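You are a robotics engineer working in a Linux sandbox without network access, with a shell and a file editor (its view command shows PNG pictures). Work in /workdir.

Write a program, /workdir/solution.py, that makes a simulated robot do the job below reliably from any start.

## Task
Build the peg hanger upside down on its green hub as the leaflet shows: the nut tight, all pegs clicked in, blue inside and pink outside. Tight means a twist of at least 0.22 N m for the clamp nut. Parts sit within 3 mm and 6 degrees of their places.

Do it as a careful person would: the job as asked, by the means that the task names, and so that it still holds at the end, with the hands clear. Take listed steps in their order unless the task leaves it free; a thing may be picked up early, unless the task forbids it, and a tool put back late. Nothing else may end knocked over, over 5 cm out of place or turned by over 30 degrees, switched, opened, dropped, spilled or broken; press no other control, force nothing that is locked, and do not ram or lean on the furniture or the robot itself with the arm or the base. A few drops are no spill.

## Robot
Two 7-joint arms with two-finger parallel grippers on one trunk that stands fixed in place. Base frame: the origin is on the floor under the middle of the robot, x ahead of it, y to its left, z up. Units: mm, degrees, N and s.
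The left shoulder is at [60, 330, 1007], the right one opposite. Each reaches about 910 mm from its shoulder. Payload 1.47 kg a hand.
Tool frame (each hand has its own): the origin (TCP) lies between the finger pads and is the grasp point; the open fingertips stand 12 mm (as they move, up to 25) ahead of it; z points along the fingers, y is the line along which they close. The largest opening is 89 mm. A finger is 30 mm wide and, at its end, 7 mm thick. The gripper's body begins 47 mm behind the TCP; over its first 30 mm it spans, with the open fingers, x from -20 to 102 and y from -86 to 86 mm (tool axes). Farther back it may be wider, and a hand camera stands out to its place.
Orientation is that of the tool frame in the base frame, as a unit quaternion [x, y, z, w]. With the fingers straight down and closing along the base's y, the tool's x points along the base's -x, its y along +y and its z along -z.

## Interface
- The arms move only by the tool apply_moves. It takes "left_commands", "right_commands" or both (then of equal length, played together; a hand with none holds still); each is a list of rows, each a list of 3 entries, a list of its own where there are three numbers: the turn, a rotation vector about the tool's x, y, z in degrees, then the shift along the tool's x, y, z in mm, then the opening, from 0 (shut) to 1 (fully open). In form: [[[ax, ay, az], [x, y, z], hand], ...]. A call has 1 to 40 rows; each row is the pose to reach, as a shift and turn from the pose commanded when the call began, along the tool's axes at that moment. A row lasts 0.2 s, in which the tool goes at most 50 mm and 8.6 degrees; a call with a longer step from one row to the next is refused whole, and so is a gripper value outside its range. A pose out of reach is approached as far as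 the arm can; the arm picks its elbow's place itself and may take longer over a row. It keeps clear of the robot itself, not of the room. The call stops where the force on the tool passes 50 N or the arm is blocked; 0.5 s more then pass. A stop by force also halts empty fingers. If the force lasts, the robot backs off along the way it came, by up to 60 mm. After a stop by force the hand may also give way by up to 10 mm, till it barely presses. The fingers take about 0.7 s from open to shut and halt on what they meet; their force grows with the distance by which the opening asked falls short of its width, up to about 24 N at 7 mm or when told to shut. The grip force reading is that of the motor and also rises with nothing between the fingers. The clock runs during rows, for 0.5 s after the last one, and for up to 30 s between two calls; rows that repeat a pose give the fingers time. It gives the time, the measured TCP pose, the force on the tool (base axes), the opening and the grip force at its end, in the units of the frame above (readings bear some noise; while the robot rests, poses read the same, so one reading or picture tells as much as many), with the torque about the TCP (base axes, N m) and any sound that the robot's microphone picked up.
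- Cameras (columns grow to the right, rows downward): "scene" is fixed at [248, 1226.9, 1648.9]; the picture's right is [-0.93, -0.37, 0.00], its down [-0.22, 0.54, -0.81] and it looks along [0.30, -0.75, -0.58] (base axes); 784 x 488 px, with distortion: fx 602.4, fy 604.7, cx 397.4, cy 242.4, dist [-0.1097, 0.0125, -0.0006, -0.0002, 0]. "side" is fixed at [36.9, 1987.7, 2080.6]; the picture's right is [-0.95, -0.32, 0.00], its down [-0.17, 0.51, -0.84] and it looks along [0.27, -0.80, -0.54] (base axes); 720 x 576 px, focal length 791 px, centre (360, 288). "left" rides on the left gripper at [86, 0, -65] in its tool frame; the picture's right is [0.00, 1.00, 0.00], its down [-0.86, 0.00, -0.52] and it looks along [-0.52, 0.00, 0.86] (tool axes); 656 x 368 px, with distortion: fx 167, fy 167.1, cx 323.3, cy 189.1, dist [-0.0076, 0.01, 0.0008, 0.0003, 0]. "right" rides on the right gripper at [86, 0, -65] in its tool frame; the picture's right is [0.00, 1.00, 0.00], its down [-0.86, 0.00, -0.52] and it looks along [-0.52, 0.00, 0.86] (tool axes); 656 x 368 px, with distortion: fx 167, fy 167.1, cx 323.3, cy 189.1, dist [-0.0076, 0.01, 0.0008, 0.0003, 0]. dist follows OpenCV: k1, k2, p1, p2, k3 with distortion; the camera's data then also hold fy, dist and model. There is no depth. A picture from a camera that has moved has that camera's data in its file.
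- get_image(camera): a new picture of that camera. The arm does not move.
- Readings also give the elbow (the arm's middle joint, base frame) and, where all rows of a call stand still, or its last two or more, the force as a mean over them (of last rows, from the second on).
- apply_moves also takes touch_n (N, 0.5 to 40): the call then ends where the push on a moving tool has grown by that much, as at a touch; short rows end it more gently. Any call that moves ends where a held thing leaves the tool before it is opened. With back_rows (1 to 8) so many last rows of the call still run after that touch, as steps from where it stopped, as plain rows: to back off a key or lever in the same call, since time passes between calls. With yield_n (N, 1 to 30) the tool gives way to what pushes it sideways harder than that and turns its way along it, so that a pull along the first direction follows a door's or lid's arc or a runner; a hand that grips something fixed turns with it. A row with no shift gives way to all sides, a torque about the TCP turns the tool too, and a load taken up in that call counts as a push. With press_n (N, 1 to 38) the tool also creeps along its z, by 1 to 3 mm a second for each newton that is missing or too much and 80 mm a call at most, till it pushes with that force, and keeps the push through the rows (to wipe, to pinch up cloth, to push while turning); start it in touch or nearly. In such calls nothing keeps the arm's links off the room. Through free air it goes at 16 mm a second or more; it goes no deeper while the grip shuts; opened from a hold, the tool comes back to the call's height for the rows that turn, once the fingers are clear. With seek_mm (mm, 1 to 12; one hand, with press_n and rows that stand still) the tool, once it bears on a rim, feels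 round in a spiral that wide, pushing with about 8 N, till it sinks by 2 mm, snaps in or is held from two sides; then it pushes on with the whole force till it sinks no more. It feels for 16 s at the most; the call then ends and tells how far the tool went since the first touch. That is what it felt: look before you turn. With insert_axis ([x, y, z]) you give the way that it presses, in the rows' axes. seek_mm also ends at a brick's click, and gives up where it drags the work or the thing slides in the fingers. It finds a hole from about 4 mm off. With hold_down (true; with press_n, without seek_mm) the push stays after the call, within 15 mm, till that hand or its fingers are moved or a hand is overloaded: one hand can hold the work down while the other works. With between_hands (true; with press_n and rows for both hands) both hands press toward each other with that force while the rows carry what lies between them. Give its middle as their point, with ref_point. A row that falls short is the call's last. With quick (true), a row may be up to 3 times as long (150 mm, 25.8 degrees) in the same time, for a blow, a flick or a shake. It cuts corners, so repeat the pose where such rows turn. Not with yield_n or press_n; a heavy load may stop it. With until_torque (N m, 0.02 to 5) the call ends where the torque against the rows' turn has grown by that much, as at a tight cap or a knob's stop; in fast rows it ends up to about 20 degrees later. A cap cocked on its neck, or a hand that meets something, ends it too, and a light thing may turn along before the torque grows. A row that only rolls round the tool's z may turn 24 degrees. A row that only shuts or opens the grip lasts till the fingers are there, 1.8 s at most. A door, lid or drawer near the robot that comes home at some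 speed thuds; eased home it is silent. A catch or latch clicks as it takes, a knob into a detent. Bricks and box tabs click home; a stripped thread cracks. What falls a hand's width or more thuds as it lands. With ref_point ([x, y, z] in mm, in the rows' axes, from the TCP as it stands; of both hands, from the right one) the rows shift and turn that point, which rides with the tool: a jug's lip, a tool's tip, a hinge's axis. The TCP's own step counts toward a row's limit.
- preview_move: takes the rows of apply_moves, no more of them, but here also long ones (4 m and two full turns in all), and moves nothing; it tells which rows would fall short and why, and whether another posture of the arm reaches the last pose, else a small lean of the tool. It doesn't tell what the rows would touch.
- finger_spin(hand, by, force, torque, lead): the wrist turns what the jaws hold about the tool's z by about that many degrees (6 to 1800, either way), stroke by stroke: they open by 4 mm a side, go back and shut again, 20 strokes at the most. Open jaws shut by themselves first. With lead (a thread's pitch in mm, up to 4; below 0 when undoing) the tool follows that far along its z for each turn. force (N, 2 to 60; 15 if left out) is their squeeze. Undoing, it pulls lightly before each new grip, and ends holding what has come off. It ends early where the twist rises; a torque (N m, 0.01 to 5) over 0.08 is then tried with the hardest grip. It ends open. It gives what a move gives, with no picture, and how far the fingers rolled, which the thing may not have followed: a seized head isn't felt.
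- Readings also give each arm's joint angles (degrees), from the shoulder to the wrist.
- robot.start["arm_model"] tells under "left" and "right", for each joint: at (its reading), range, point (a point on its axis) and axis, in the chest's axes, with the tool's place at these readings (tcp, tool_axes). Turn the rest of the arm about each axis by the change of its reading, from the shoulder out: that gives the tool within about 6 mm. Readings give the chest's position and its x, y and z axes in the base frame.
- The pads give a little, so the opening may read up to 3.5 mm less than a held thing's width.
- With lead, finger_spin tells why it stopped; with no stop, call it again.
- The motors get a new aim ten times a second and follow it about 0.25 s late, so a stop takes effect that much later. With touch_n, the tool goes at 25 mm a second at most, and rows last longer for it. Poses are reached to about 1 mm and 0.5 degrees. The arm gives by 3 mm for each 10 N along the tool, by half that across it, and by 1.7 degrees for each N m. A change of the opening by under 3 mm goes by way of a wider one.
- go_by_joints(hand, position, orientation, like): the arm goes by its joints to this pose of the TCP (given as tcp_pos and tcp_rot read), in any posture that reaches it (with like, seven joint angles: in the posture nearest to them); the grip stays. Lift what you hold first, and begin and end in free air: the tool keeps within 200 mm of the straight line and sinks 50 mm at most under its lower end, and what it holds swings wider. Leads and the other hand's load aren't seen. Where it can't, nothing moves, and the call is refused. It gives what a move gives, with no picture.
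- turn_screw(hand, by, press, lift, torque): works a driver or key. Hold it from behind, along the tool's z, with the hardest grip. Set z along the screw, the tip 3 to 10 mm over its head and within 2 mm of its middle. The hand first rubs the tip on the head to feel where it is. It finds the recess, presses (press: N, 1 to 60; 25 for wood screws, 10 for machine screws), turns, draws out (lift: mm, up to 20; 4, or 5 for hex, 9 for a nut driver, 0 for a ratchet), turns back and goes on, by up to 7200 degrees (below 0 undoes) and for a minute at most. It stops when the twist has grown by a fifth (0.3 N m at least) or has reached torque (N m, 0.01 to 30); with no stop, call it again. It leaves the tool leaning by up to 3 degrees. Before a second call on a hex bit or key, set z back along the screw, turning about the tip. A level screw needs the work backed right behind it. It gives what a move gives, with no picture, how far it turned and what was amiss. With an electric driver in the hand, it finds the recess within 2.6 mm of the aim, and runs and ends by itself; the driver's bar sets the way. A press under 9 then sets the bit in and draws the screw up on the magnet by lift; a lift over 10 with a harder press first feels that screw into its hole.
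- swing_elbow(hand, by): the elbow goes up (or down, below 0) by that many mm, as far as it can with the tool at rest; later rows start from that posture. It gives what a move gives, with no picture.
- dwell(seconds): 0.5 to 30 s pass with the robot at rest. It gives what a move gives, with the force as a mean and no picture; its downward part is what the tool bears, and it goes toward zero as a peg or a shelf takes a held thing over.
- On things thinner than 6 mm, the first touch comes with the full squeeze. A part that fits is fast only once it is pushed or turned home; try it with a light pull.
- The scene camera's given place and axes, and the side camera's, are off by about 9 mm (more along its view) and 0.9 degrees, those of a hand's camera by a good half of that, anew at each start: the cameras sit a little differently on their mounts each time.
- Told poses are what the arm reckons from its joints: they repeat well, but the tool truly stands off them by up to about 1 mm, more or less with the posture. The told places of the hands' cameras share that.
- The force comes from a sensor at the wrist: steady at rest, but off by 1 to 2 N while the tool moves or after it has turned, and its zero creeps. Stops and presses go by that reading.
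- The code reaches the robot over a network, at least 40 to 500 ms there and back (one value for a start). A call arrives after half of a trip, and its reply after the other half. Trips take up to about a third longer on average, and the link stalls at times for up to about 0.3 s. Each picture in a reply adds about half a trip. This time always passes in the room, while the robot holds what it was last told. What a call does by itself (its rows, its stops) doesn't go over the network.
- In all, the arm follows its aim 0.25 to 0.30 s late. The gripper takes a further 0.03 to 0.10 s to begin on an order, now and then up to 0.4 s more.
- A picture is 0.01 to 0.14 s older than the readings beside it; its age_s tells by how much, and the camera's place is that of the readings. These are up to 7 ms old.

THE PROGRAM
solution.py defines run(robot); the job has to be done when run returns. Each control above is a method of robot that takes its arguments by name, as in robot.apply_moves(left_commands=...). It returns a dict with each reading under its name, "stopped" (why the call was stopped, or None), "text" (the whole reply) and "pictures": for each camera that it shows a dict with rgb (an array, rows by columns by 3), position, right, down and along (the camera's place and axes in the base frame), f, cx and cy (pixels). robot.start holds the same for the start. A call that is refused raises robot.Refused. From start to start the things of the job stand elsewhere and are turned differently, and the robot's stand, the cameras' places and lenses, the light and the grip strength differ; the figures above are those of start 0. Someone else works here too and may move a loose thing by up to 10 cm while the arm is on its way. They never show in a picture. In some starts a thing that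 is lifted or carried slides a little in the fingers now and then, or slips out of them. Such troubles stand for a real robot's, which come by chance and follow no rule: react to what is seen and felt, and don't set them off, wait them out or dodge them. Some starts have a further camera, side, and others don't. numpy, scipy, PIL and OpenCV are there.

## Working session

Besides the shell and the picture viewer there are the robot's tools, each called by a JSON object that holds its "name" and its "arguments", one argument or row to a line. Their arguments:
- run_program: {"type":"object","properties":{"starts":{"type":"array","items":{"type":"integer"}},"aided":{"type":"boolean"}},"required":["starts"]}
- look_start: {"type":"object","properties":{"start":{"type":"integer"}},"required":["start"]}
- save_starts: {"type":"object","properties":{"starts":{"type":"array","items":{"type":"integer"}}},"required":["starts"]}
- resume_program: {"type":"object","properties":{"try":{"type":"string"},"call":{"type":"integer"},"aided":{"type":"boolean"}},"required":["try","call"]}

Start 0 reads:
t: 0.0
left_tcp_pos: [420.1, 192.7, 1036.1]
left_tcp_rot: [0.0, 1.0, 0.001, 0.0]
left_ft_force: [0.0, 0.0, 0.0]
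left_ft_torque: [0.0, 0.0, 0.0]
left_grip_width: 88.9
left_grip_force: 0.0
left_joint angles: [38.8, -18.8, -15.4, 123.8, -5.2, 74.5, -154.5]
left_elbow: [32.0, 370.0, 1301.0]
right_tcp_pos: [455.1, -662.0, 1064.9]
right_tcp_rot: [0.0, 1.0, 0.001, 0.0]
right_ft_force: [0.0, 0.0, 0.0]
right_ft_torque: [0.0, 0.0, 0.0]
right_grip_width: 88.9
right_grip_force: 0.1
right_joint angles: [-13.8, 8.3, -28.8, 91.9, 4.1, 80.8, 137.0]
right_elbow: [138.9, -376.0, 1290.0]
chest position: [0.2, -0.1, 1007.1]
chest axes: [[1.0, 0.0, 0.0], [0.0, 1.0, 0.0], [0.0, 0.0, 1.0]]
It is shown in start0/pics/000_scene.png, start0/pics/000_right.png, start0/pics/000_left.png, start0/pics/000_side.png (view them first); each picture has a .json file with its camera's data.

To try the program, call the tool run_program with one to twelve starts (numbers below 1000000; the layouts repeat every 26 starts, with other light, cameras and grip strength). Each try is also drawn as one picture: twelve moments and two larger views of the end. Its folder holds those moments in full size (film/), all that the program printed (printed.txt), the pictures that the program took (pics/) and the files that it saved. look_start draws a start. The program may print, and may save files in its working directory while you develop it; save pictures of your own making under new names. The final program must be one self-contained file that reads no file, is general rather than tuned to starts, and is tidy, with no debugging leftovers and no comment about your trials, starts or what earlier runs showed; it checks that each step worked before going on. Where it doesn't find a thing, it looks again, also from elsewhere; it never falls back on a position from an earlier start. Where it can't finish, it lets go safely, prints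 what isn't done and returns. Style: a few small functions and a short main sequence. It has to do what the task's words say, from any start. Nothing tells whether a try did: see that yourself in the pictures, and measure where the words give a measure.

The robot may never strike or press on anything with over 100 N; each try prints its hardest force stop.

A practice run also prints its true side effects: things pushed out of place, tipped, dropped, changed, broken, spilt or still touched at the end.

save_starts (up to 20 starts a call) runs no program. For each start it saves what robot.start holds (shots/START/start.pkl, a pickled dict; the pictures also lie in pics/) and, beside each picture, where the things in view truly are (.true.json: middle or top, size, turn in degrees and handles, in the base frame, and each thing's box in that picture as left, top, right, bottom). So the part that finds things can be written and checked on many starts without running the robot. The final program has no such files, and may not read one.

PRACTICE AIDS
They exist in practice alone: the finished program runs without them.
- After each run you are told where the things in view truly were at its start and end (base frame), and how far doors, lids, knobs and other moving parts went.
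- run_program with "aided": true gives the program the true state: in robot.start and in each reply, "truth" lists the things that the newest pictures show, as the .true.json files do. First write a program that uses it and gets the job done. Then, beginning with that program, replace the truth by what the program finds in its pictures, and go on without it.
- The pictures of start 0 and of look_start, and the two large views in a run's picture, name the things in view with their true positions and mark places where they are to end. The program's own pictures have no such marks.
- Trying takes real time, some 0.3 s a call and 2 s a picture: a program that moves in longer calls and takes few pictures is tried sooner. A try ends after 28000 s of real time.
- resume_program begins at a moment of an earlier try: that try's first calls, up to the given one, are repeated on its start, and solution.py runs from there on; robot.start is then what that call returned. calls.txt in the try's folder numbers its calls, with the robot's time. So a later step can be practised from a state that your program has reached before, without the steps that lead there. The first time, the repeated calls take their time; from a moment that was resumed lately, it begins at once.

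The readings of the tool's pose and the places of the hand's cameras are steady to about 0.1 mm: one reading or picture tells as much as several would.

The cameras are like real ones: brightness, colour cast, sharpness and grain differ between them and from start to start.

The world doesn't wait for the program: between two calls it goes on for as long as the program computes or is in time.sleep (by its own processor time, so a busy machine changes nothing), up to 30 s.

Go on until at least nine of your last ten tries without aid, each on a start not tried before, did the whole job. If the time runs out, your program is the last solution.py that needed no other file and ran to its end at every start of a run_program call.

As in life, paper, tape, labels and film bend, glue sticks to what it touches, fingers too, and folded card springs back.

```bash
cd /workdir; ls -laR . | head -50; cat start0/pics/*.json; nproc; free -g; python3 -c "import cv2, scipy, numpy; print(cv2.__version__, scipy.__version__, numpy.__version__)"; pip list 2>/dev/null
```

```text
.:
total 16
drwxr-xr-x  4 agent agent 4096 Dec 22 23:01 .
drwxr-xr-x 22 root  root  4096 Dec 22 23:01 ..
drwxr-xr-x  2 agent agent 4096 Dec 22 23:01 pics
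drwxr-xr-x  3 agent agent 4096 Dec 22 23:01 start0

./pics:
total 8
drwxr-xr-x 2 agent agent 4096 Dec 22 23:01 .
drwxr-xr-x 4 agent agent 4096 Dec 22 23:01 ..

./start0:
total 12
drwxr-xr-x 3 agent agent 4096 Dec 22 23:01 .
drwxr-xr-x 4 agent agent 4096 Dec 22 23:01 ..
drwxr-xr-x 2 agent agent 4096 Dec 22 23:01 pics

./start0/pics:
total 1688
drwxr-xr-x 2 agent agent   4096 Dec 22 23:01 .
drwxr-xr-x 3 agent agent   4096 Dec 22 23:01 ..
-rw-r--r-- 1 agent agent    267 Jan  1  1970 000_left.json
-rw-r--r-- 1 agent agent 322946 Jan  1  1970 000_left.png
-rw-r--r-- 1 agent agent    270 Jan  1  1970 000_right.json
-rw-r--r-- 1 agent agent 267630 Jan  1  1970 000_right.png
-rw-r--r-- 1 agent agent    278 Jan  1  1970 000_scene.json
-rw-r--r-- 1 agent agent 473829 Jan  1  1970 000_scene.png
-rw-r--r-- 1 agent agent    196 Jan  1  1970 000_side.json
-rw-r--r-- 1 agent agent 631167 Jan  1  1970 000_side.png
{"position": [333.6, 193.3, 1100.9], "right": [-0.001, 1.0, 0.0015], "down": [0.8557, 0.0001, 0.5175], "along": [0.5175, 0.0018, -0.8557], "f": 167.0, "cx": 323.3, "cy": 189.1, "fy": 167.1, "dist": [-0.0076, 0.01, 0.0008, 0.0003, 0], "model": "radial", "age_s": 0.12}{"position": [368.7, -662.2, 1129.6], "right": [-0.0014, 1.0, 0.0012], "down": [0.8553, 0.0005, 0.5181], "along": [0.5181, 0.0016, -0.8553], "f": 167.0, "cx": 323.3, "cy": 189.1, "fy": 167.1, "dist": [-0.0076, 0.01, 0.0008, 0.0003, 0], "model": "radial", "age_s": 0.113}{"position": [248.0, 1226.9, 1648.9], "right": [-0.9286, -0.3712, 0.0], "down": [-0.2165, 0.5415, -0.8123], "along": [0.3015, -0.7543, -0.5832], "f": 602.4, "cx": 397.4, "cy": 242.4, "fy": 604.7, "dist": [-0.1097, 0.0125, -0.0006, -0.0002, 0], "model": "radial", "age_s": 0.105}{"position": [36.9, 1987.7, 2080.6], "right": [-0.9482, -0.3176, 0.0], "down":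 [-0.1704, 0.5087, -0.8439], "along": [0.268, -0.8003, -0.5364], "f": 791.3, "cx": 360.0, "cy": 288.0, "age_s": 0.115}2
               total        used        free      shared  buff/cache   available
Mem:               3           0           3           0           0           3
Swap:              0           0           0
4.12.0 1.16.1 2.3.5
```

View /workdir/start0/pics/000_scene.png

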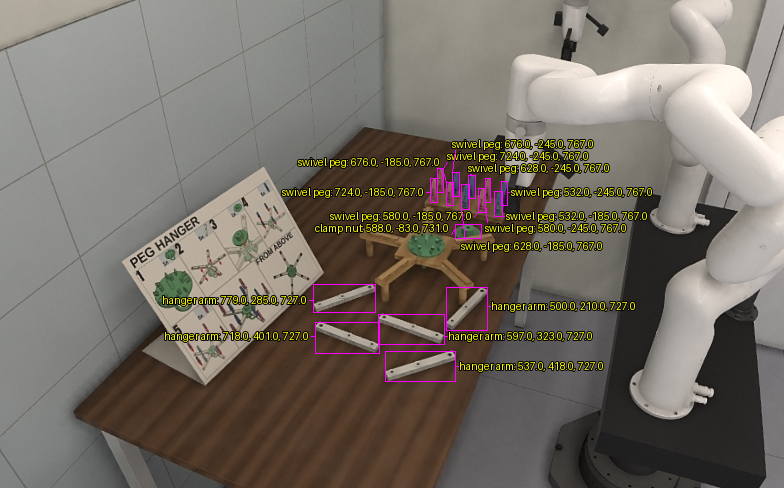

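View /workdir/start0/pics/000_right.png

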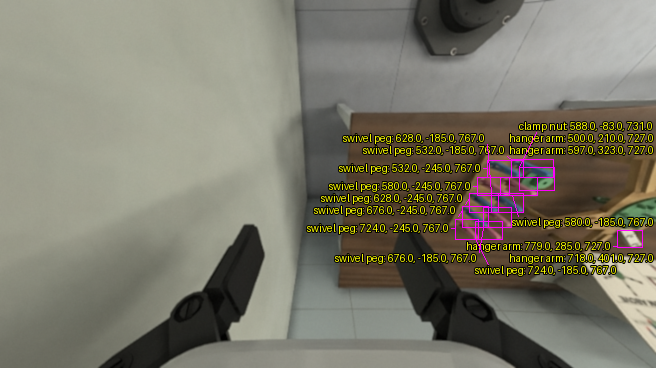

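View /workdir/start0/pics/000_left.png

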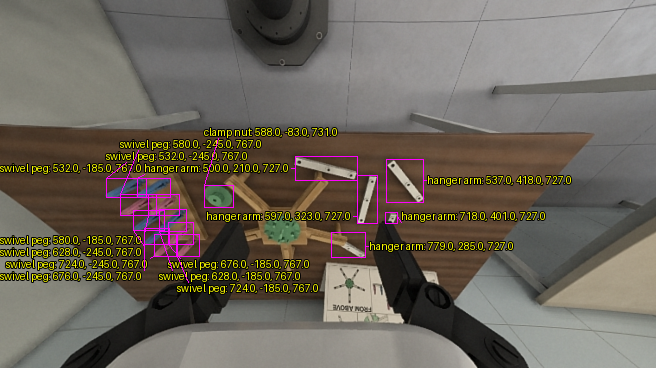

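View /workdir/start0/pics/000_side.png

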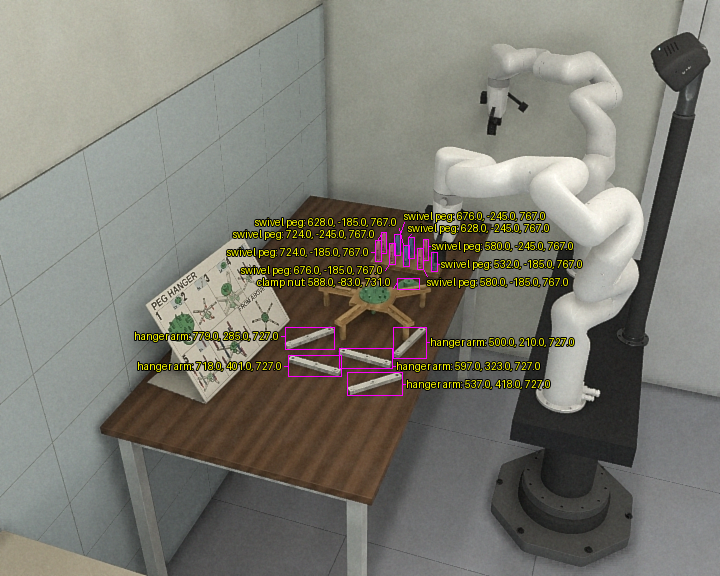

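{"name": "save_starts", "arguments": {
  "starts": [0,1,2,3,4,5,6,7,8,9,10,11,12]
}}

```text
shots/0: start.pkl, pics/000_scene.true.json, pics/000_right.true.json, pics/000_left.true.json, pics/000_side.true.json
shots/1: start.pkl, pics/000_scene.true.json, pics/000_right.true.json, pics/000_left.true.json, pics/000_side.true.json
shots/2: start.pkl, pics/000_scene.true.json, pics/000_right.true.json, pics/000_left.true.json, pics/000_side.true.json
shots/3: start.pkl, pics/000_scene.true.json, pics/000_right.true.json, pics/000_left.true.json, pics/000_side.true.json
shots/4: start.pkl, pics/000_scene.true.json, pics/000_right.true.json, pics/000_left.true.json, pics/000_side.true.json
shots/5: start.pkl, pics/000_scene.true.json, pics/000_right.true.json, pics/000_left.true.json, pics/000_side.true.json
shots/6: start.pkl, pics/000_scene.true.json, pics/000_right.true.json, pics/000_left.true.json, pics/000_side.true.json
shots/7: start.pkl, pics/000_scene.true.json, pics/000_right.true.json, pics/000_left.true.json, pics/000_side.true.json
shots/8: start.pkl, pics/000_scene.true.json, pics/000_right.true.json, pics/000_left.true.json, pics/000_side.true.json
shots/9: start.pkl, pics/000_scene.true.json, pics/000_right.true.json, pics/000_left.true.json, pics/000_side.true.json
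shots/10: start.pkl, pics/000_scene.true.json, pics/000_right.true.json, pics/000_left.true.json, pics/000_side.true.json
shots/11: start.pkl, pics/000_scene.true.json, pics/000_right.true.json, pics/000_left.true.json, pics/000_side.true.json
shots/12: start.pkl, pics/000_scene.true.json, pics/000_right.true.json, pics/000_left.true.json, pics/000_side.true.json
```

```bash
cd /workdir; ls -R shots/0; cat shots/0/pics/000_scene.true.json; python3 -c "
import pickle
d=pickle.load(open('shots/0/start.pkl','rb'))
for k,v in d.items():
    if k!='pictures': print(k,':',v)
for k,v in d['pictures'].items(): print(k,{a:(b if a!='rgb' else b.shape) for a,b in v.items()})
"
```

```text
shots/0:
pics
start.pkl

shots/0/pics:
000_left.json
000_left.png
000_left.true.json
000_right.json
000_right.png
000_right.true.json
000_scene.json
000_scene.png
000_scene.true.json
000_side.json
000_side.png
000_side.true.json
{"time_s": 0.0, "things": [{"name": "hanger arm", "centre": [537.0, 418.0, 727.0], "size": [153.0, 18.0, 14.0], "yaw": 44.0, "tilt": 0, "foot_top_z": [720.0, 734.0], "box": [385, 351, 455, 381]}, {"name": "hanger arm", "centre": [597.0, 323.0, 727.0], "size": [153.0, 18.0, 14.0], "yaw": 175.0, "tilt": 0, "foot_top_z": [720.0, 734.0], "box": [378, 314, 444, 344]}, {"name": "hanger arm", "centre": [500.0, 210.0, 727.0], "size": [153.0, 18.0, 14.0], "yaw": 75.0, "tilt": 0, "foot_top_z": [720.0, 734.0], "box": [446, 287, 487, 330]}, {"name": "hanger arm", "centre": [718.0, 401.0, 727.0], "size": [153.0, 18.0, 14.0], "yaw": 175.0, "tilt": 0, "foot_top_z": [720.0, 734.0], "box": [315, 322, 379, 353]}, {"name": "hanger arm", "centre": [779.0, 285.0, 727.0], "size": [153.0, 18.0, 14.0], "yaw": 51.0, "tilt": 0, "foot_top_z": [720.0, 734.0], "box": [313, 284, 375, 312]}, {"name":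 "swivel peg", "centre": [532.0, -185.0, 767.0], "size": [18.0, 15.0, 81.0], "yaw": 0.0, "tilt": 0, "foot_top_z": [727.0, 808.0], "box": [494, 191, 502, 216]}, {"name": "swivel peg", "centre": [580.0, -185.0, 767.0], "size": [18.0, 15.0, 81.0], "yaw": 0.0, "tilt": 0, "foot_top_z": [727.0, 808.0], "box": [478, 188, 485, 212]}, {"name": "swivel peg", "centre": [628.0, -245.0, 767.0], "size": [18.0, 15.0, 81.0], "yaw": 0.0, "tilt": 0, "foot_top_z": [727.0, 808.0], "box": [468, 175, 475, 198]}, {"name": "swivel peg", "centre": [676.0, -185.0, 767.0], "size": [18.0, 15.0, 81.0], "yaw": 0.0, "tilt": 0, "foot_top_z": [727.0, 808.0], "box": [446, 182, 453, 205]}, {"name": "swivel peg", "centre": [532.0, -245.0, 767.0], "size": [18.0, 15.0, 81.0], "yaw": 0.0, "tilt": 0, "foot_top_z": [727.0, 808.0], "box": [501, 181, 507, 205]}, {"name": "swivel peg", "centre": [724.0, -245.0, 767.0], "size": [18.0, 15.0, 81.0], "yaw": 0.0, "tilt": 0, "foot_top_z": [727.0, 808.0], "box": [437, 168, 443, 192]}, {"name": "swivel peg", "centre": [628.0, -185.0, 767.0], "size": [18.0, 15.0, 81.0], "yaw": 0.0, "tilt": 0, "foot_top_z": [727.0, 808.0], "box": [461, 184, 469, 209]}, {"name": "swivel peg", "centre": [724.0, -185.0, 767.0], "size": [18.0, 15.0, 81.0], "yaw": 0.0, "tilt": 0, "foot_top_z": [727.0, 808.0], "box": [430, 178, 437, 202]}, {"name": "swivel peg", "centre": [676.0, -245.0, 767.0], "size": [18.0, 15.0, 81.0], "yaw": 0.0, "tilt": 0, "foot_top_z": [727.0, 808.0], "box": [452, 172, 459, 196]}, {"name": "swivel peg", "centre": [580.0, -245.0, 767.0], "size": [18.0, 15.0, 81.0], "yaw": 0.0, "tilt": 0, "foot_top_z": [727.0, 808.0], "box": [485, 178, 490, 202]}, {"name": "clamp nut", "centre": [588.0, -83.0, 731.0], "size": [72.0, 72.0, 22.0], "yaw": 47.0, "tilt": 0, "foot_top_z": [720.0,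 742.0], "box": [455, 224, 481, 238]}]}stopped : None
text : t: 0.0
left_tcp_pos: [420.1, 192.7, 1036.1]
left_tcp_rot: [0.0, 1.0, 0.001, 0.0]
left_ft_force: [0.0, 0.0, 0.0]
left_ft_torque: [0.0, 0.0, 0.0]
left_grip_width: 88.9
left_grip_force: 0.0
left_joint angles: [38.8, -18.8, -15.4, 123.8, -5.2, 74.5, -154.5]
left_elbow: [32.0, 370.0, 1301.0]
right_tcp_pos: [455.1, -662.0, 1064.9]
right_tcp_rot: [0.0, 1.0, 0.001, 0.0]
right_ft_force: [0.0, 0.0, 0.0]
right_ft_torque: [0.0, 0.0, 0.0]
right_grip_width: 88.9
right_grip_force: 0.1
right_joint angles: [-13.8, 8.3, -28.8, 91.9, 4.1, 80.8, 137.0]
right_elbow: [138.9, -376.0, 1290.0]
chest position: [0.2, -0.1, 1007.1]
chest axes: [[1.0, 0.0, 0.0], [0.0, 1.0, 0.0], [0.0, 0.0, 1.0]]
t : 0.0
left_tcp_pos : [420.1, 192.7, 1036.1]
left_tcp_rot : [0.0, 1.0, 0.001, 0.0]
left_ft_force : [0.0, 0.0, 0.0]
left_ft_torque : [0.0, 0.0, 0.0]
left_grip_width : 88.9
left_grip_force : 0.0
left_joint angles : [38.8, -18.8, -15.4, 123.8, -5.2, 74.5, -154.5]
left_elbow : [32.0, 370.0, 1301.0]
right_tcp_pos : [455.1, -662.0, 1064.9]
right_tcp_rot : [0.0, 1.0, 0.001, 0.0]
right_ft_force : [0.0, 0.0, 0.0]
right_ft_torque : [0.0, 0.0, 0.0]
right_grip_width : 88.9
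right_grip_force : 0.1
right_joint angles : [-13.8, 8.3, -28.8, 91.9, 4.1, 80.8, 137.0]
right_elbow : [138.9, -376.0, 1290.0]
chest position : [0.2, -0.1, 1007.1]
chest axes : [[1.0, 0.0, 0.0], [0.0, 1.0, 0.0], [0.0, 0.0, 1.0]]
arm_model : {'left': {'at': [38.82, -18.84, -15.43, 123.85, -5.17, 74.46, -154.45], 'range': [[-175.0, 175.0], [-116.0, 118.0], [-175.0, 175.0], [-3.0, 181.0], [-175.0, 175.0], [-95.0, 178.0], [-175.0, 175.0]], 'point': [[60.0, 330.0, 0.0], [60.0, 330.0, 0.0], [-13.7, 389.3, 277.3], [32.4, 370.2, 293.6], [351.7, 225.2, 276.0], [351.7, 225.2, 276.0], [420.2, 192.5, 178.9]], 'axis': [[0.0, 0.0, -1.0], [0.6268, 0.7792, 0.0], [0.2516, -0.2024, -0.9465], [0.4079, 0.909, -0.0859], [-0.869, 0.4154, 0.2687], [0.4315, 0.9021, 0.001], [0.0004, -0.0012, 1.0]], 'slides': [False, False, False, False, False, False, False], 'tcp': [420.2, 192.7, 29.1], 'tool_axes': [[-1.0, 0.0003, 0.0004], [0.0003, 1.0, 0.0012], [-0.0004, 0.0012, -1.0]]}, 'right': {'at': [-13.81, 8.33, -28.78, 91.9, 4.11, 80.85, 137.03], 'range': [[-175.0, 175.0], [-116.0, 118.0], [-175.0, 175.0], [-3.0, 181.0], [-175.0, 175.0], [-95.0, 178.0], [-175.0, 175.0]], 'point': [[60.0, -330.0, 0.0], [60.0, -330.0, 0.0], [101.2, -340.1, 289.9], [139.4, -375.5, 283.2], [399.5, -610.4, 304.9], [399.5, -610.4, 304.9], [455.2, -662.2, 207.8]], 'axis': [[0.0, 0.0, 1.0], [0.2386, 0.9711, 0.0], [0.1407, -0.0346, 0.9894], [0.6718, 0.7375, -0.0698], [0.7222, -0.673, -0.1597], [0.6818, 0.7315, 0.001], [0.0002, 0.0011, -1.0]], 'slides': [False, False, False, False, False, False, False], 'tcp': [455.2, -662.0, 58.0], 'tool_axes': [[-1.0, 0.0002, -0.0002], [0.0002, 1.0, 0.0011], [0.0002, 0.0011, -1.0]]}}
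scene {'position': array([ 248. , 1226.9, 1648.9]), 'right': array([-0.9286, -0.3712,  0.    ]), 'down': array([-0.2165,  0.5415, -0.8123]), 'along': array([ 0.3015, -0.7543, -0.5832]), 'f': 602.4, 'cx': 397.4, 'cy': 242.4, 'fy': 604.7, 'dist': array([-0.1097,  0.0125, -0.0006, -0.0002,  0.    ]), 'model': 'radial', 'age_s': 0.105, 'rgb': (488, 784, 3)}
right {'position': array([ 368.7, -662.2, 1129.6]), 'right': array([-0.0014,  1.    ,  0.0012]), 'down': array([8.553e-01, 5.000e-04, 5.181e-01]), 'along': array([ 0.5181,  0.0016, -0.8553]), 'f': 167.0, 'cx': 323.3, 'cy': 189.1, 'fy': 167.1, 'dist': array([-0.0076,  0.01  ,  0.0008,  0.0003,  0.    ]), 'model': 'radial', 'age_s': 0.113, 'rgb': (368, 656, 3)}
left {'position': array([ 333.6,  193.3, 1100.9]), 'right': array([-0.001 ,  1.    ,  0.0015]), 'down': array([8.557e-01, 1.000e-04, 5.175e-01]), 'along': array([ 0.5175,  0.0018, -0.8557]), 'f': 167.0, 'cx': 323.3, 'cy': 189.1, 'fy': 167.1, 'dist': array([-0.0076,  0.01  ,  0.0008,  0.0003,  0.    ]), 'model': 'radial', 'age_s': 0.12, 'rgb': (368, 656, 3)}
side {'position': array([  36.9, 1987.7, 2080.6]), 'right': array([-0.9482, -0.3176,  0.    ]), 'down': array([-0.1704,  0.5087, -0.8439]), 'along': array([ 0.268 , -0.8003, -0.5364]), 'f': 791.3, 'cx': 360.0, 'cy': 288.0, 'age_s': 0.115, 'rgb': (576, 720, 3)}
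```

{"name": "save_starts", "arguments": {
  "starts": [13,14,15,16,17,18,19,20,21,22,23,24,25]
}}

```text
shots/13: start.pkl, pics/000_scene.true.json, pics/000_right.true.json, pics/000_left.true.json, pics/000_side.true.json
shots/14: start.pkl, pics/000_scene.true.json, pics/000_right.true.json, pics/000_left.true.json, pics/000_side.true.json
shots/15: start.pkl, pics/000_scene.true.json, pics/000_right.true.json, pics/000_left.true.json, pics/000_side.true.json
shots/16: start.pkl, pics/000_scene.true.json, pics/000_right.true.json, pics/000_left.true.json, pics/000_side.true.json
shots/17: start.pkl, pics/000_scene.true.json, pics/000_right.true.json, pics/000_left.true.json, pics/000_side.true.json
shots/18: start.pkl, pics/000_scene.true.json, pics/000_right.true.json, pics/000_left.true.json, pics/000_side.true.json
shots/19: start.pkl, pics/000_scene.true.json, pics/000_right.true.json, pics/000_left.true.json, pics/000_side.true.json
shots/20: start.pkl, pics/000_scene.true.json, pics/000_right.true.json, pics/000_left.true.json, pics/000_side.true.json
shots/21: start.pkl, pics/000_scene.true.json, pics/000_right.true.json, pics/000_left.true.json, pics/000_side.true.json
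shots/22: start.pkl, pics/000_scene.true.json, pics/000_right.true.json, pics/000_left.true.json, pics/000_side.true.json
shots/23: start.pkl, pics/000_scene.true.json, pics/000_right.true.json, pics/000_left.true.json, pics/000_side.true.json
shots/24: start.pkl, pics/000_scene.true.json, pics/000_right.true.json, pics/000_left.true.json, pics/000_side.true.json
shots/25: start.pkl, pics/000_scene.true.json, pics/000_right.true.json, pics/000_left.true.json, pics/000_side.true.json
```

```bash
cd /workdir; mkdir -p tmp; python3 -c "
import pickle,json,glob,os
import numpy as np
from PIL import Image
for s in range(26):
    d=pickle.load(open(f'shots/{s}/start.pkl','rb'))
    th={}
    for f in glob.glob(f'shots/{s}/pics/*.true.json'):
        for t in json.load(open(f))['things']:
            th[(t['name'],tuple(t['centre']))]=t
    print(s, list(d['pictures']), d['left_tcp_pos'], d['right_tcp_pos'], d['chest position'], d['pictures']['scene']['position'], d['pictures']['left']['f'], d['pictures']['left']['rgb'].shape)
    print('   arms',[(t['centre'],t['yaw'],t['size'][0]) for t in th.values() if t['name']=='hanger arm'])
    P=np.array([t['centre'] for t in th.values() if t['name']=='swivel peg'])
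    print('   pegs',len(P),P.min(0),P.max(0),set(t['yaw'] for t in th.values() if t['name']=='swivel peg'), set(tuple(t['size']) for t in th.values() if t['name']=='swivel peg'))
    print('   other',[(t['name'],t['centre'],t['yaw'],t['size']) for t in th.values() if t['name'] not in('hanger arm','swivel peg')])
im=Image.open('shots/0/pics/000_scene.png').crop((110,150,340,400)).resize((230*4,250*4),Image.LANCZOS); im.save('tmp/a.png')
im=Image.open('shots/0/pics/000_scene.png').crop((300,150,530,400)).resize((230*4,250*4),Image.LANCZOS); im.save('tmp/b.png')
"
```

```text
0 ['scene', 'right', 'left', 'side'] [420.1, 192.7, 1036.1] [455.1, -662.0, 1064.9] [0.2, -0.1, 1007.1] [ 248.  1226.9 1648.9] 167.0 (368, 656, 3)
   arms [([537.0, 418.0, 727.0], 44.0, 153.0), ([597.0, 323.0, 727.0], 175.0, 153.0), ([500.0, 210.0, 727.0], 75.0, 153.0), ([718.0, 401.0, 727.0], 175.0, 153.0), ([779.0, 285.0, 727.0], 51.0, 153.0)]
   pegs 10 [ 532. -245.  767.] [ 724. -185.  767.] {0.0} {(18.0, 15.0, 81.0)}
   other [('clamp nut', [588.0, -83.0, 731.0], 47.0, [72.0, 72.0, 22.0])]
1 ['scene', 'right', 'left', 'side'] [461.1, 212.1, 1064.9] [351.2, -605.2, 1118.1] [-0.1, 0.1, 1006.9] [ 235.5 -604.7 1768.8] 167.0 (368, 656, 3)
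   arms [([475.0, 412.0, 727.0], 70.0, 153.0), ([578.0, 201.0, 727.0], -100.0, 153.0), ([622.0, 415.0, 727.0], 157.0, 153.0), ([780.0, 361.0, 727.0], 108.0, 153.0), ([753.0, 191.0, 727.0], -99.0, 153.0)]
   pegs 10 [ 532. -295.  767.] [ 724. -235.  767.] {0.0} {(18.0, 15.0, 81.0)}
   other [('clamp nut', [572.0, -91.0, 731.0], 21.0, [72.0, 72.0, 22.0])]
2 ['scene', 'right', 'left', 'side'] [431.0, 168.3, 1031.3] [347.0, -181.9, 1124.6] [0.0, 0.0, 1006.9] [ 829.3 -583.  1984.1] 167.0 (368, 656, 3)
   arms [([378.0, 383.0, 727.0], 81.0, 153.0), ([451.0, 347.0, 727.0], 94.0, 153.0), ([501.0, 318.0, 727.0], -95.0, 153.0), ([586.0, 279.0, 727.0], 97.0, 153.0), ([479.0, 130.0, 727.0], 1.0, 153.0)]
   pegs 10 [ 432. -345.  767.] [ 624. -285.  767.] {0.0} {(18.0, 15.0, 81.0)}
   other [('clamp nut', [464.0, -173.0, 731.0], 25.0, [72.0, 72.0, 22.0])]
3 ['scene', 'right', 'left', 'side'] [458.7, 202.8, 1061.8] [432.1, -165.7, 1061.8] [0.1, -0.0, 1007.0] [ 133.2  885.7 1405.2] 167.0 (368, 656, 3)
   arms [([339.0, 467.0, 727.0], 19.0, 153.0), ([399.0, 168.0, 727.0], 178.0, 153.0), ([380.0, 262.0, 727.0], -6.0, 153.0), ([562.0, 181.0, 727.0], 37.0, 153.0), ([491.0, 327.0, 727.0], -97.0, 153.0)]
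   pegs 10 [ 332. -295.  767.] [ 524. -235.  767.] {0.0} {(18.0, 15.0, 81.0)}
   other [('clamp nut', [693.0, 9.0, 731.0], -32.0, [72.0, 72.0, 22.0])]
4 ['scene', 'right', 'left', 'side'] [386.6, 63.0, 1117.2] [388.5, -252.0, 1122.2] [0.1, -0.1, 1007.0] [ 324.2  823.7 1488.4] 167.0 (368, 656, 3)
   arms [([574.0, 166.0, 727.0], -161.0, 153.0), ([802.0, 331.0, 727.0], -113.0, 153.0), ([784.0, 102.0, 727.0], 129.0, 153.0), ([461.0, 100.0, 727.0], -99.0, 153.0), ([683.0, 301.0, 727.0], -97.0, 153.0)]
   pegs 10 [ 532. -345.  767.] [ 724. -285.  767.] {0.0} {(18.0, 15.0, 81.0)}
   other [('clamp nut', [519.0, -198.0, 731.0], -16.0, [72.0, 72.0, 22.0])]
5 ['scene', 'right', 'left', 'side'] [430.5, 170.6, 1036.0] [361.8, -149.2, 1118.4] [0.1, -0.0, 1007.0] [ 161.2  927.4 1382.8] 167.0 (368, 656, 3)
   arms [([386.0, 477.0, 727.0], 70.0, 153.0), ([447.0, 447.0, 727.0], 90.0, 153.0), ([434.0, 262.0, 727.0], -78.0, 153.0), ([675.0, 219.0, 727.0], -95.0, 153.0), ([533.0, 413.0, 727.0], 112.0, 153.0)]
   pegs 10 [ 432. -245.  767.] [ 624. -185.  767.] {0.0} {(18.0, 15.0, 81.0)}
   other [('clamp nut', [473.0, -95.0, 731.0], 87.0, [72.0, 72.0, 22.0])]
6 ['scene', 'right', 'left', 'side'] [378.1, 103.3, 1099.8] [381.2, -263.3, 1060.3] [-0.1, 0.0, 1006.8] [ 649.3  990.6 1847.8] 167.0 (368, 656, 3)
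   arms [([500.0, 424.0, 727.0], -81.0, 153.0), ([308.0, 273.0, 727.0], -84.0, 153.0), ([455.0, 182.0, 727.0], -96.0, 153.0), ([639.0, 44.0, 727.0], 27.0, 153.0), ([634.0, 177.0, 727.0], 40.0, 153.0)]
   pegs 10 [ 382. -345.  767.] [ 574. -285.  767.] {0.0} {(18.0, 15.0, 81.0)}
   other [('clamp nut', [420.0, -158.0, 731.0], -88.0, [72.0, 72.0, 22.0])]
7 ['scene', 'right', 'left', 'side'] [357.1, 160.6, 1094.9] [340.3, -616.3, 1082.1] [0.2, -0.1, 1006.9] [ 417.5  725.3 1548.9] 167.0 (368, 656, 3)
   arms [([608.0, 346.0, 727.0], -7.0, 153.0), ([869.0, 300.0, 727.0], 87.0, 153.0), ([611.0, 167.0, 727.0], -60.0, 153.0), ([732.0, 339.0, 727.0], 91.0, 153.0), ([806.0, 216.0, 727.0], 77.0, 153.0)]
   pegs 10 [ 582. -345.  767.] [ 774. -285.  767.] {0.0} {(18.0, 15.0, 81.0)}
   other [('clamp nut', [573.0, 21.0, 731.0], 97.0, [72.0, 72.0, 22.0])]
8 ['scene', 'right', 'left', 'side'] [371.9, 122.5, 1091.3] [399.6, -233.6, 1087.1] [0.0, -0.1, 1007.0] [ 102.2  852.9 1436.2] 167.0 (368, 656, 3)
   arms [([449.0, 212.0, 727.0], -154.0, 153.0), ([405.0, 415.0, 727.0], -61.0, 153.0), ([501.0, 368.0, 727.0], 94.0, 153.0), ([607.0, 423.0, 727.0], 166.0, 153.0), ([636.0, 268.0, 727.0], 91.0, 153.0)]
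   pegs 10 [ 432. -295.  767.] [ 624. -235.  767.] {0.0} {(18.0, 15.0, 81.0)}
   other [('clamp nut', [430.0, -125.0, 731.0], -44.0, [72.0, 72.0, 22.0])]
9 ['scene', 'right', 'left', 'side'] [330.4, 211.1, 1125.5] [491.8, -612.9, 1029.3] [-0.1, -0.1, 1006.9] [ 376.3 1052.2 1873.1] 167.0 (368, 656, 3)
   arms [([481.0, 486.0, 727.0], 85.0, 153.0), ([582.0, 331.0, 727.0], -177.0, 153.0), ([560.0, 465.0, 727.0], 72.0, 153.0), ([662.0, 518.0, 727.0], 98.0, 153.0), ([766.0, 410.0, 727.0], -81.0, 153.0)]
   pegs 10 [ 532. -195.  767.] [ 724. -135.  767.] {0.0} {(18.0, 15.0, 81.0)}
   other [('clamp nut', [610.0, 33.0, 731.0], 153.0, [72.0, 72.0, 22.0])]
10 ['scene', 'right', 'left', 'side'] [460.0, 53.0, 995.6] [395.8, -239.3, 1087.3] [0.1, 0.1, 1006.8] [ 747.  -643.7 1612.9] 167.0 (368, 656, 3)
   arms [([753.0, 96.0, 727.0], 83.0, 153.0), ([548.0, 266.0, 727.0], 85.0, 153.0), ([706.0, 228.0, 727.0], -14.0, 153.0), ([459.0, 113.0, 727.0], 165.0, 153.0), ([596.0, 108.0, 727.0], -90.0, 153.0)]
   pegs 10 [ 482. -395.  767.] [ 674. -335.  767.] {0.0} {(18.0, 15.0, 81.0)}
   other [('clamp nut', [419.0, -62.0, 731.0], -32.0, [72.0, 72.0, 22.0])]
11 ['scene', 'right', 'left', 'side'] [380.2, 93.4, 1075.7] [434.5, -310.8, 1033.2] [0.0, 0.1, 1006.8] [ 320.8 -583.4 1724.5] 167.0 (368, 656, 3)
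   arms [([497.0, 388.0, 727.0], 91.0, 153.0), ([713.0, 118.0, 727.0], -166.0, 153.0), ([590.0, 267.0, 727.0], -13.0, 153.0), ([832.0, 352.0, 727.0], 91.0, 153.0), ([802.0, 235.0, 727.0], 174.0, 153.0)]
   pegs 10 [ 582. -345.  767.] [ 774. -285.  767.] {0.0} {(18.0, 15.0, 81.0)}
   other [('clamp nut', [659.0, -468.0, 731.0], -142.0, [72.0, 72.0, 22.0])]
12 ['scene', 'right', 'left', 'side'] [440.0, 144.0, 1022.9] [413.4, -207.6, 1095.1] [-0.0, 0.0, 1006.9] [ 755.6 1025.1 1853. ] 167.0 (368, 656, 3)
   arms [([476.0, 253.0, 727.0], 97.0, 153.0), ([733.0, 113.0, 727.0], 76.0, 153.0), ([471.0, 489.0, 727.0], -102.0, 153.0), ([609.0, 190.0, 727.0], -22.0, 153.0), ([679.0, 347.0, 727.0], -44.0, 153.0)]
   pegs 10 [ 532. -295.  767.] [ 724. -235.  767.] {0.0} {(18.0, 15.0, 81.0)}
   other [('clamp nut', [615.0, -120.0, 731.0], 47.0, [72.0, 72.0, 22.0])]
13 ['scene', 'right', 'left', 'side'] [431.4, 167.2, 1049.2] [420.5, -193.4, 1016.6] [0.0, 0.1, 1007.1] [ 217.1  884.4 1543.6] 167.0 (368, 656, 3)
   arms [([530.0, 357.0, 727.0], 120.0, 153.0), ([771.0, 404.0, 727.0], 93.0, 153.0), ([613.0, 464.0, 727.0], 91.0, 153.0), ([670.0, 496.0, 727.0], 92.0, 153.0), ([720.0, 459.0, 727.0], 84.0, 153.0)]
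   pegs 10 [ 532. -195.  767.] [ 724. -135.  767.] {0.0} {(18.0, 15.0, 81.0)}
   other [('clamp nut', [572.0, -345.0, 731.0], -118.0, [72.0, 72.0, 22.0])]
14 ['scene', 'right', 'left', 'side'] [451.2, 102.6, 1050.9] [411.3, -212.3, 1094.2] [0.0, 0.0, 1007.1] [ 318.7 -777.1 1428.5] 167.0 (368, 656, 3)
   arms [([504.0, 348.0, 727.0], 76.0, 153.0), ([800.0, 202.0, 727.0], -79.0, 153.0), ([603.0, 109.0, 727.0], 86.0, 153.0), ([618.0, 299.0, 727.0], 88.0, 153.0), ([703.0, 289.0, 727.0], -99.0, 153.0)]
   pegs 10 [ 532. -395.  767.] [ 724. -335.  767.] {0.0} {(18.0, 15.0, 81.0)}
   other [('clamp nut', [525.0, -49.0, 731.0], -86.0, [72.0, 72.0, 22.0])]
15 ['scene', 'right', 'left', 'side'] [456.9, 72.8, 1022.3] [386.7, -335.4, 1059.6] [0.1, -0.2, 1007.0] [ 471.2 -790.3 1464.3] 167.0 (368, 656, 3)
   arms [([466.0, 60.0, 727.0], 72.0, 153.0), ([582.0, 206.0, 727.0], -127.0, 153.0), ([793.0, 19.0, 727.0], 125.0, 153.0), ([672.0, 243.0, 727.0], -100.0, 153.0), ([765.0, 348.0, 727.0], 80.0, 153.0)]
   pegs 10 [ 532. -395.  767.] [ 724. -335.  767.] {0.0} {(18.0, 15.0, 81.0)}
   other [('clamp nut', [616.0, -188.0, 731.0], 155.0, [72.0, 72.0, 22.0])]
16 ['scene', 'right', 'left', 'side'] [420.8, 192.4, 1071.0] [360.4, -595.9, 1053.0] [-0.2, 0.0, 1007.0] [ 853.4  898.1 1467.3] 167.0 (368, 656, 3)
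   arms [([523.0, 516.0, 727.0], 98.0, 153.0), ([541.0, 364.0, 727.0], -158.0, 153.0), ([665.0, 454.0, 727.0], 87.0, 153.0), ([742.0, 123.0, 727.0], 89.0, 153.0), ([774.0, 331.0, 727.0], 85.0, 153.0)]
   pegs 10 [ 532. -295.  767.] [ 724. -235.  767.] {0.0} {(18.0, 15.0, 81.0)}
   other [('clamp nut', [564.0, 181.0, 731.0], 57.0, [72.0, 72.0, 22.0])]
17 ['scene', 'right', 'left', 'side'] [442.9, 136.6, 1030.1] [399.1, -234.2, 1062.0] [0.1, -0.0, 1006.9] [ 500.4  826.7 1491.7] 167.0 (368, 656, 3)
   arms [([537.0, 173.0, 727.0], -170.0, 153.0), ([552.0, 393.0, 727.0], -125.0, 153.0), ([420.0, 282.0, 727.0], -90.0, 153.0), ([718.0, 128.0, 727.0], -84.0, 153.0), ([694.0, 394.0, 727.0], -132.0, 153.0)]
   pegs 10 [ 482. -345.  767.] [ 674. -285.  767.] {0.0} {(18.0, 15.0, 81.0)}
   other [('clamp nut', [790.0, -83.0, 731.0], 92.0, [72.0, 72.0, 22.0])]
18 ['scene', 'right', 'left', 'side'] [441.4, 264.4, 1085.8] [427.1, -178.4, 1076.6] [-0.1, -0.2, 1006.9] [ 208.8 1190.8 1705. ] 167.0 (368, 656, 3)
   arms [([504.0, 353.0, 727.0], -155.0, 153.0), ([481.0, 533.0, 727.0], -101.0, 153.0), ([626.0, 484.0, 727.0], 73.0, 153.0), ([720.0, 301.0, 727.0], 97.0, 153.0), ([755.0, 532.0, 727.0], -106.0, 153.0)]
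   pegs 10 [ 482. -195.  767.] [ 674. -135.  767.] {0.0} {(18.0, 15.0, 81.0)}
   other [('clamp nut', [408.0, -157.0, 731.0], -88.0, [72.0, 72.0, 22.0])]
19 ['scene', 'right', 'left', 'side'] [506.5, 86.8, 1086.0] [380.5, -263.7, 1124.4] [0.1, -0.1, 1006.8] [  86.9  784.7 1377.5] 167.0 (368, 656, 3)
   arms [([384.0, -26.0, 727.0], 79.0, 153.0), ([490.0, 175.0, 727.0], -121.0, 153.0), ([413.0, 283.0, 727.0], -91.0, 153.0), ([666.0, 140.0, 727.0], 86.0, 153.0), ([669.0, 394.0, 727.0], -132.0, 153.0)]
   pegs 10 [ 432. -345.  767.] [ 624. -285.  767.] {0.0} {(18.0, 15.0, 81.0)}
   other [('clamp nut', [750.0, -63.0, 731.0], -15.0, [72.0, 72.0, 22.0])]
20 ['scene', 'right', 'left', 'side'] [412.1, 210.7, 1024.3] [452.5, -665.7, 1047.5] [0.1, 0.2, 1007.0] [ 370.4  853.2 2054. ] 167.0 (368, 656, 3)
   arms [([563.0, 252.0, 727.0], 51.0, 153.0), ([693.0, 343.0, 727.0], 66.0, 153.0), ([862.0, 359.0, 727.0], -89.0, 153.0), ([578.0, 521.0, 727.0], 146.0, 153.0), ([780.0, 313.0, 727.0], -105.0, 153.0)]
   pegs 10 [ 582. -245.  767.] [ 774. -185.  767.] {0.0} {(18.0, 15.0, 81.0)}
   other [('clamp nut', [575.0, -76.0, 731.0], -91.0, [72.0, 72.0, 22.0])]
21 ['scene', 'right', 'left', 'side'] [358.0, 158.9, 1112.3] [340.5, -193.1, 1117.3] [-0.1, -0.1, 1007.0] [ 500.2 -461.9 1671.3] 167.0 (368, 656, 3)
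   arms [([527.0, 209.0, 727.0], -78.0, 153.0), ([453.0, 256.0, 727.0], -96.0, 153.0), ([595.0, 208.0, 727.0], 95.0, 153.0), ([299.0, 395.0, 727.0], -104.0, 153.0), ([396.0, 426.0, 727.0], -91.0, 153.0)]
   pegs 10 [ 332. -295.  767.] [ 524. -235.  767.] {0.0} {(18.0, 15.0, 81.0)}
   other [('clamp nut', [602.0, -135.0, 731.0], -82.0, [72.0, 72.0, 22.0])]
22 ['scene', 'right', 'left', 'side'] [381.7, 86.7, 1067.4] [314.9, -638.8, 1044.5] [-0.1, 0.1, 1007.0] [ 275.5 -634.7 1786.5] 167.0 (368, 656, 3)
   arms [([588.0, 280.0, 727.0], 49.0, 153.0), ([708.0, 125.0, 727.0], -82.0, 153.0), ([712.0, 340.0, 727.0], 80.0, 153.0), ([815.0, 259.0, 727.0], -60.0, 153.0), ([823.0, -139.0, 727.0], -124.0, 153.0)]
   pegs 10 [ 582. -395.  767.] [ 774. -335.  767.] {0.0} {(18.0, 15.0, 81.0)}
   other [('clamp nut', [544.0, -29.0, 731.0], -120.0, [72.0, 72.0, 22.0])]
23 ['scene', 'right', 'left', 'side'] [438.5, 147.3, 1022.8] [397.5, -236.3, 1086.2] [-0.1, -0.0, 1007.1] [ 416.   709.  1742.6] 167.0 (368, 656, 3)
   arms [([457.0, 316.0, 727.0], 99.0, 153.0), ([607.0, 376.0, 727.0], -86.0, 153.0), ([546.0, 414.0, 727.0], -75.0, 153.0), ([781.0, 175.0, 727.0], -103.0, 153.0), ([728.0, 351.0, 727.0], 118.0, 153.0)]
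   pegs 10 [ 532. -295.  767.] [ 724. -235.  767.] {0.0} {(18.0, 15.0, 81.0)}
   other [('clamp nut', [542.0, 51.0, 731.0], 91.0, [72.0, 72.0, 22.0])]
24 ['scene', 'right', 'left', 'side'] [376.4, 107.3, 1104.0] [306.6, -645.6, 1111.9] [0.1, 0.1, 1007.0] [-386.   672.6 1707.2] 167.0 (368, 656, 3)
   arms [([478.0, 399.0, 727.0], -85.0, 153.0), ([587.0, 206.0, 727.0], -71.0, 153.0), ([587.0, 396.0, 727.0], -110.0, 153.0), ([662.0, 322.0, 727.0], 89.0, 153.0), ([706.0, 292.0, 727.0], -87.0, 153.0)]
   pegs 10 [ 532. -345.  767.] [ 724. -285.  767.] {0.0} {(18.0, 15.0, 81.0)}
   other [('clamp nut', [605.0, -478.0, 731.0], 50.0, [72.0, 72.0, 22.0])]
25 ['scene', 'right', 'left', 'side'] [375.4, 111.7, 1117.8] [392.4, -244.1, 1077.5] [-0.1, -0.1, 1007.2] [ 227.8  809.2 1446.1] 167.0 (368, 656, 3)
   arms [([527.0, 87.0, 727.0], -101.0, 153.0), ([657.0, 118.0, 727.0], -11.0, 153.0), ([771.0, 138.0, 727.0], -88.0, 153.0), ([663.0, 336.0, 727.0], 126.0, 153.0), ([560.0, 321.0, 727.0], 80.0, 153.0)]
   pegs 10 [ 582. -345.  767.] [ 774. -285.  767.] {0.0} {(18.0, 15.0, 81.0)}
   other [('clamp nut', [610.0, -188.0, 731.0], 70.0, [72.0, 72.0, 22.0])]
```

View /workdir/tmp/a.png

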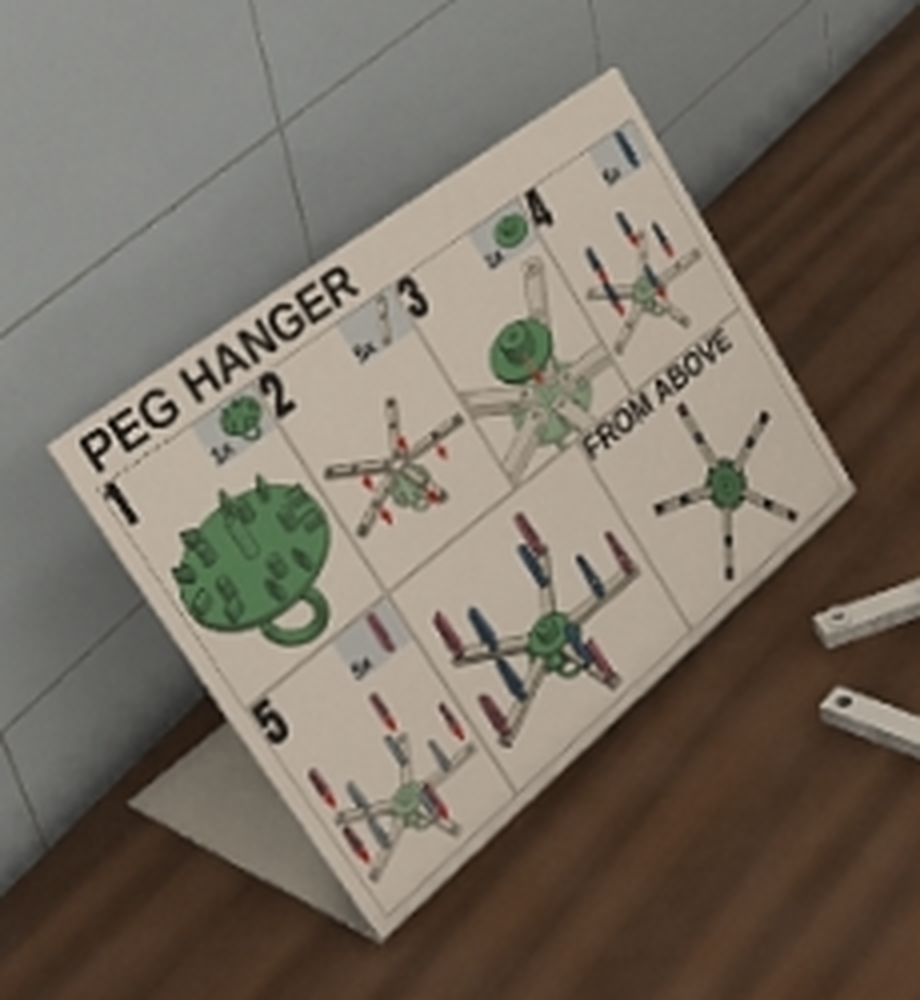

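View /workdir/tmp/b.png

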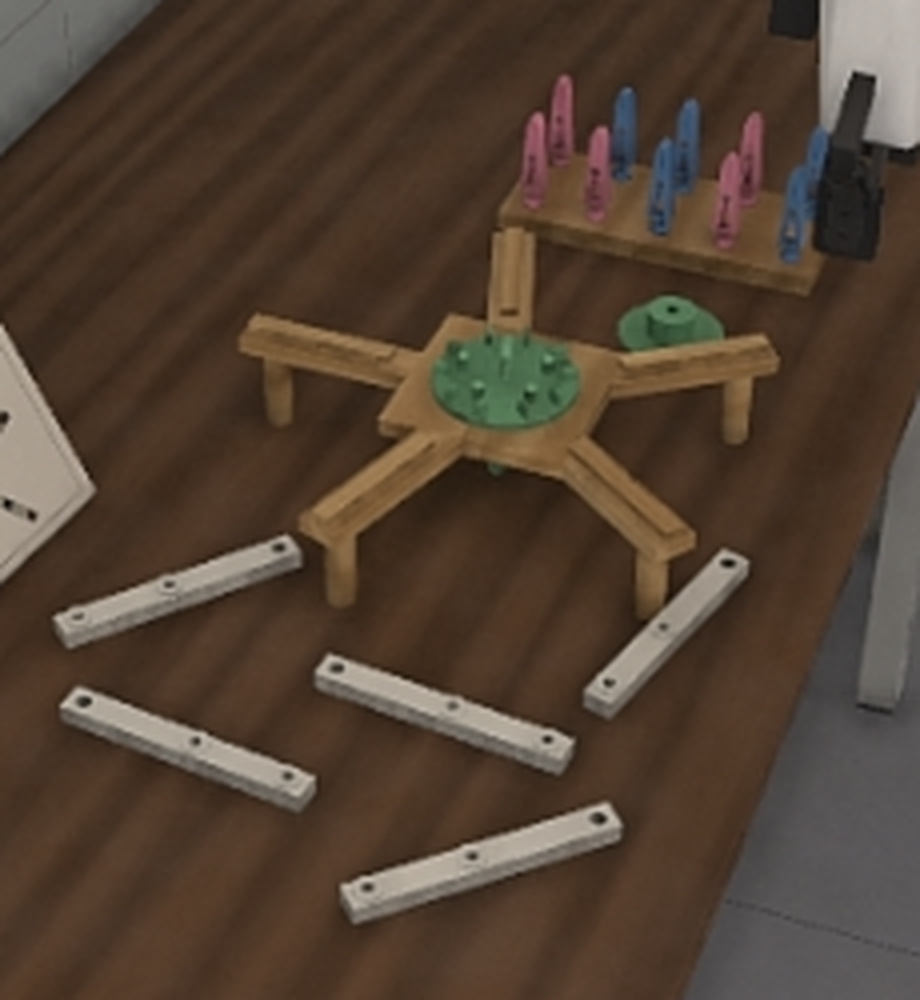

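```bash
cd /workdir; python3 -c "
from PIL import Image
for k,ss in enumerate([range(1,10),range(10,19)]):
    W=Image.new('RGB',(784*3*2//3,488*3*2//3))
    for i,s in enumerate(ss):
        im=Image.open(f'shots/{s}/pics/000_scene.png'); print(im.size)
        W.paste(im.resize((784*2//3,488*2//3),Image.LANCZOS),((i%3)*784*2//3,(i//3)*488*2//3))
    W.save(f'tmp/m{k}.png')
"
```

```text
(784, 488)
(784, 488)
(784, 488)
(784, 488)
(784, 488)
(784, 488)
(784, 488)
(784, 488)
(784, 488)
(784, 488)
(784, 488)
(784, 488)
(784, 488)
(784, 488)
(784, 488)
(784, 488)
(784, 488)
(784, 488)
```

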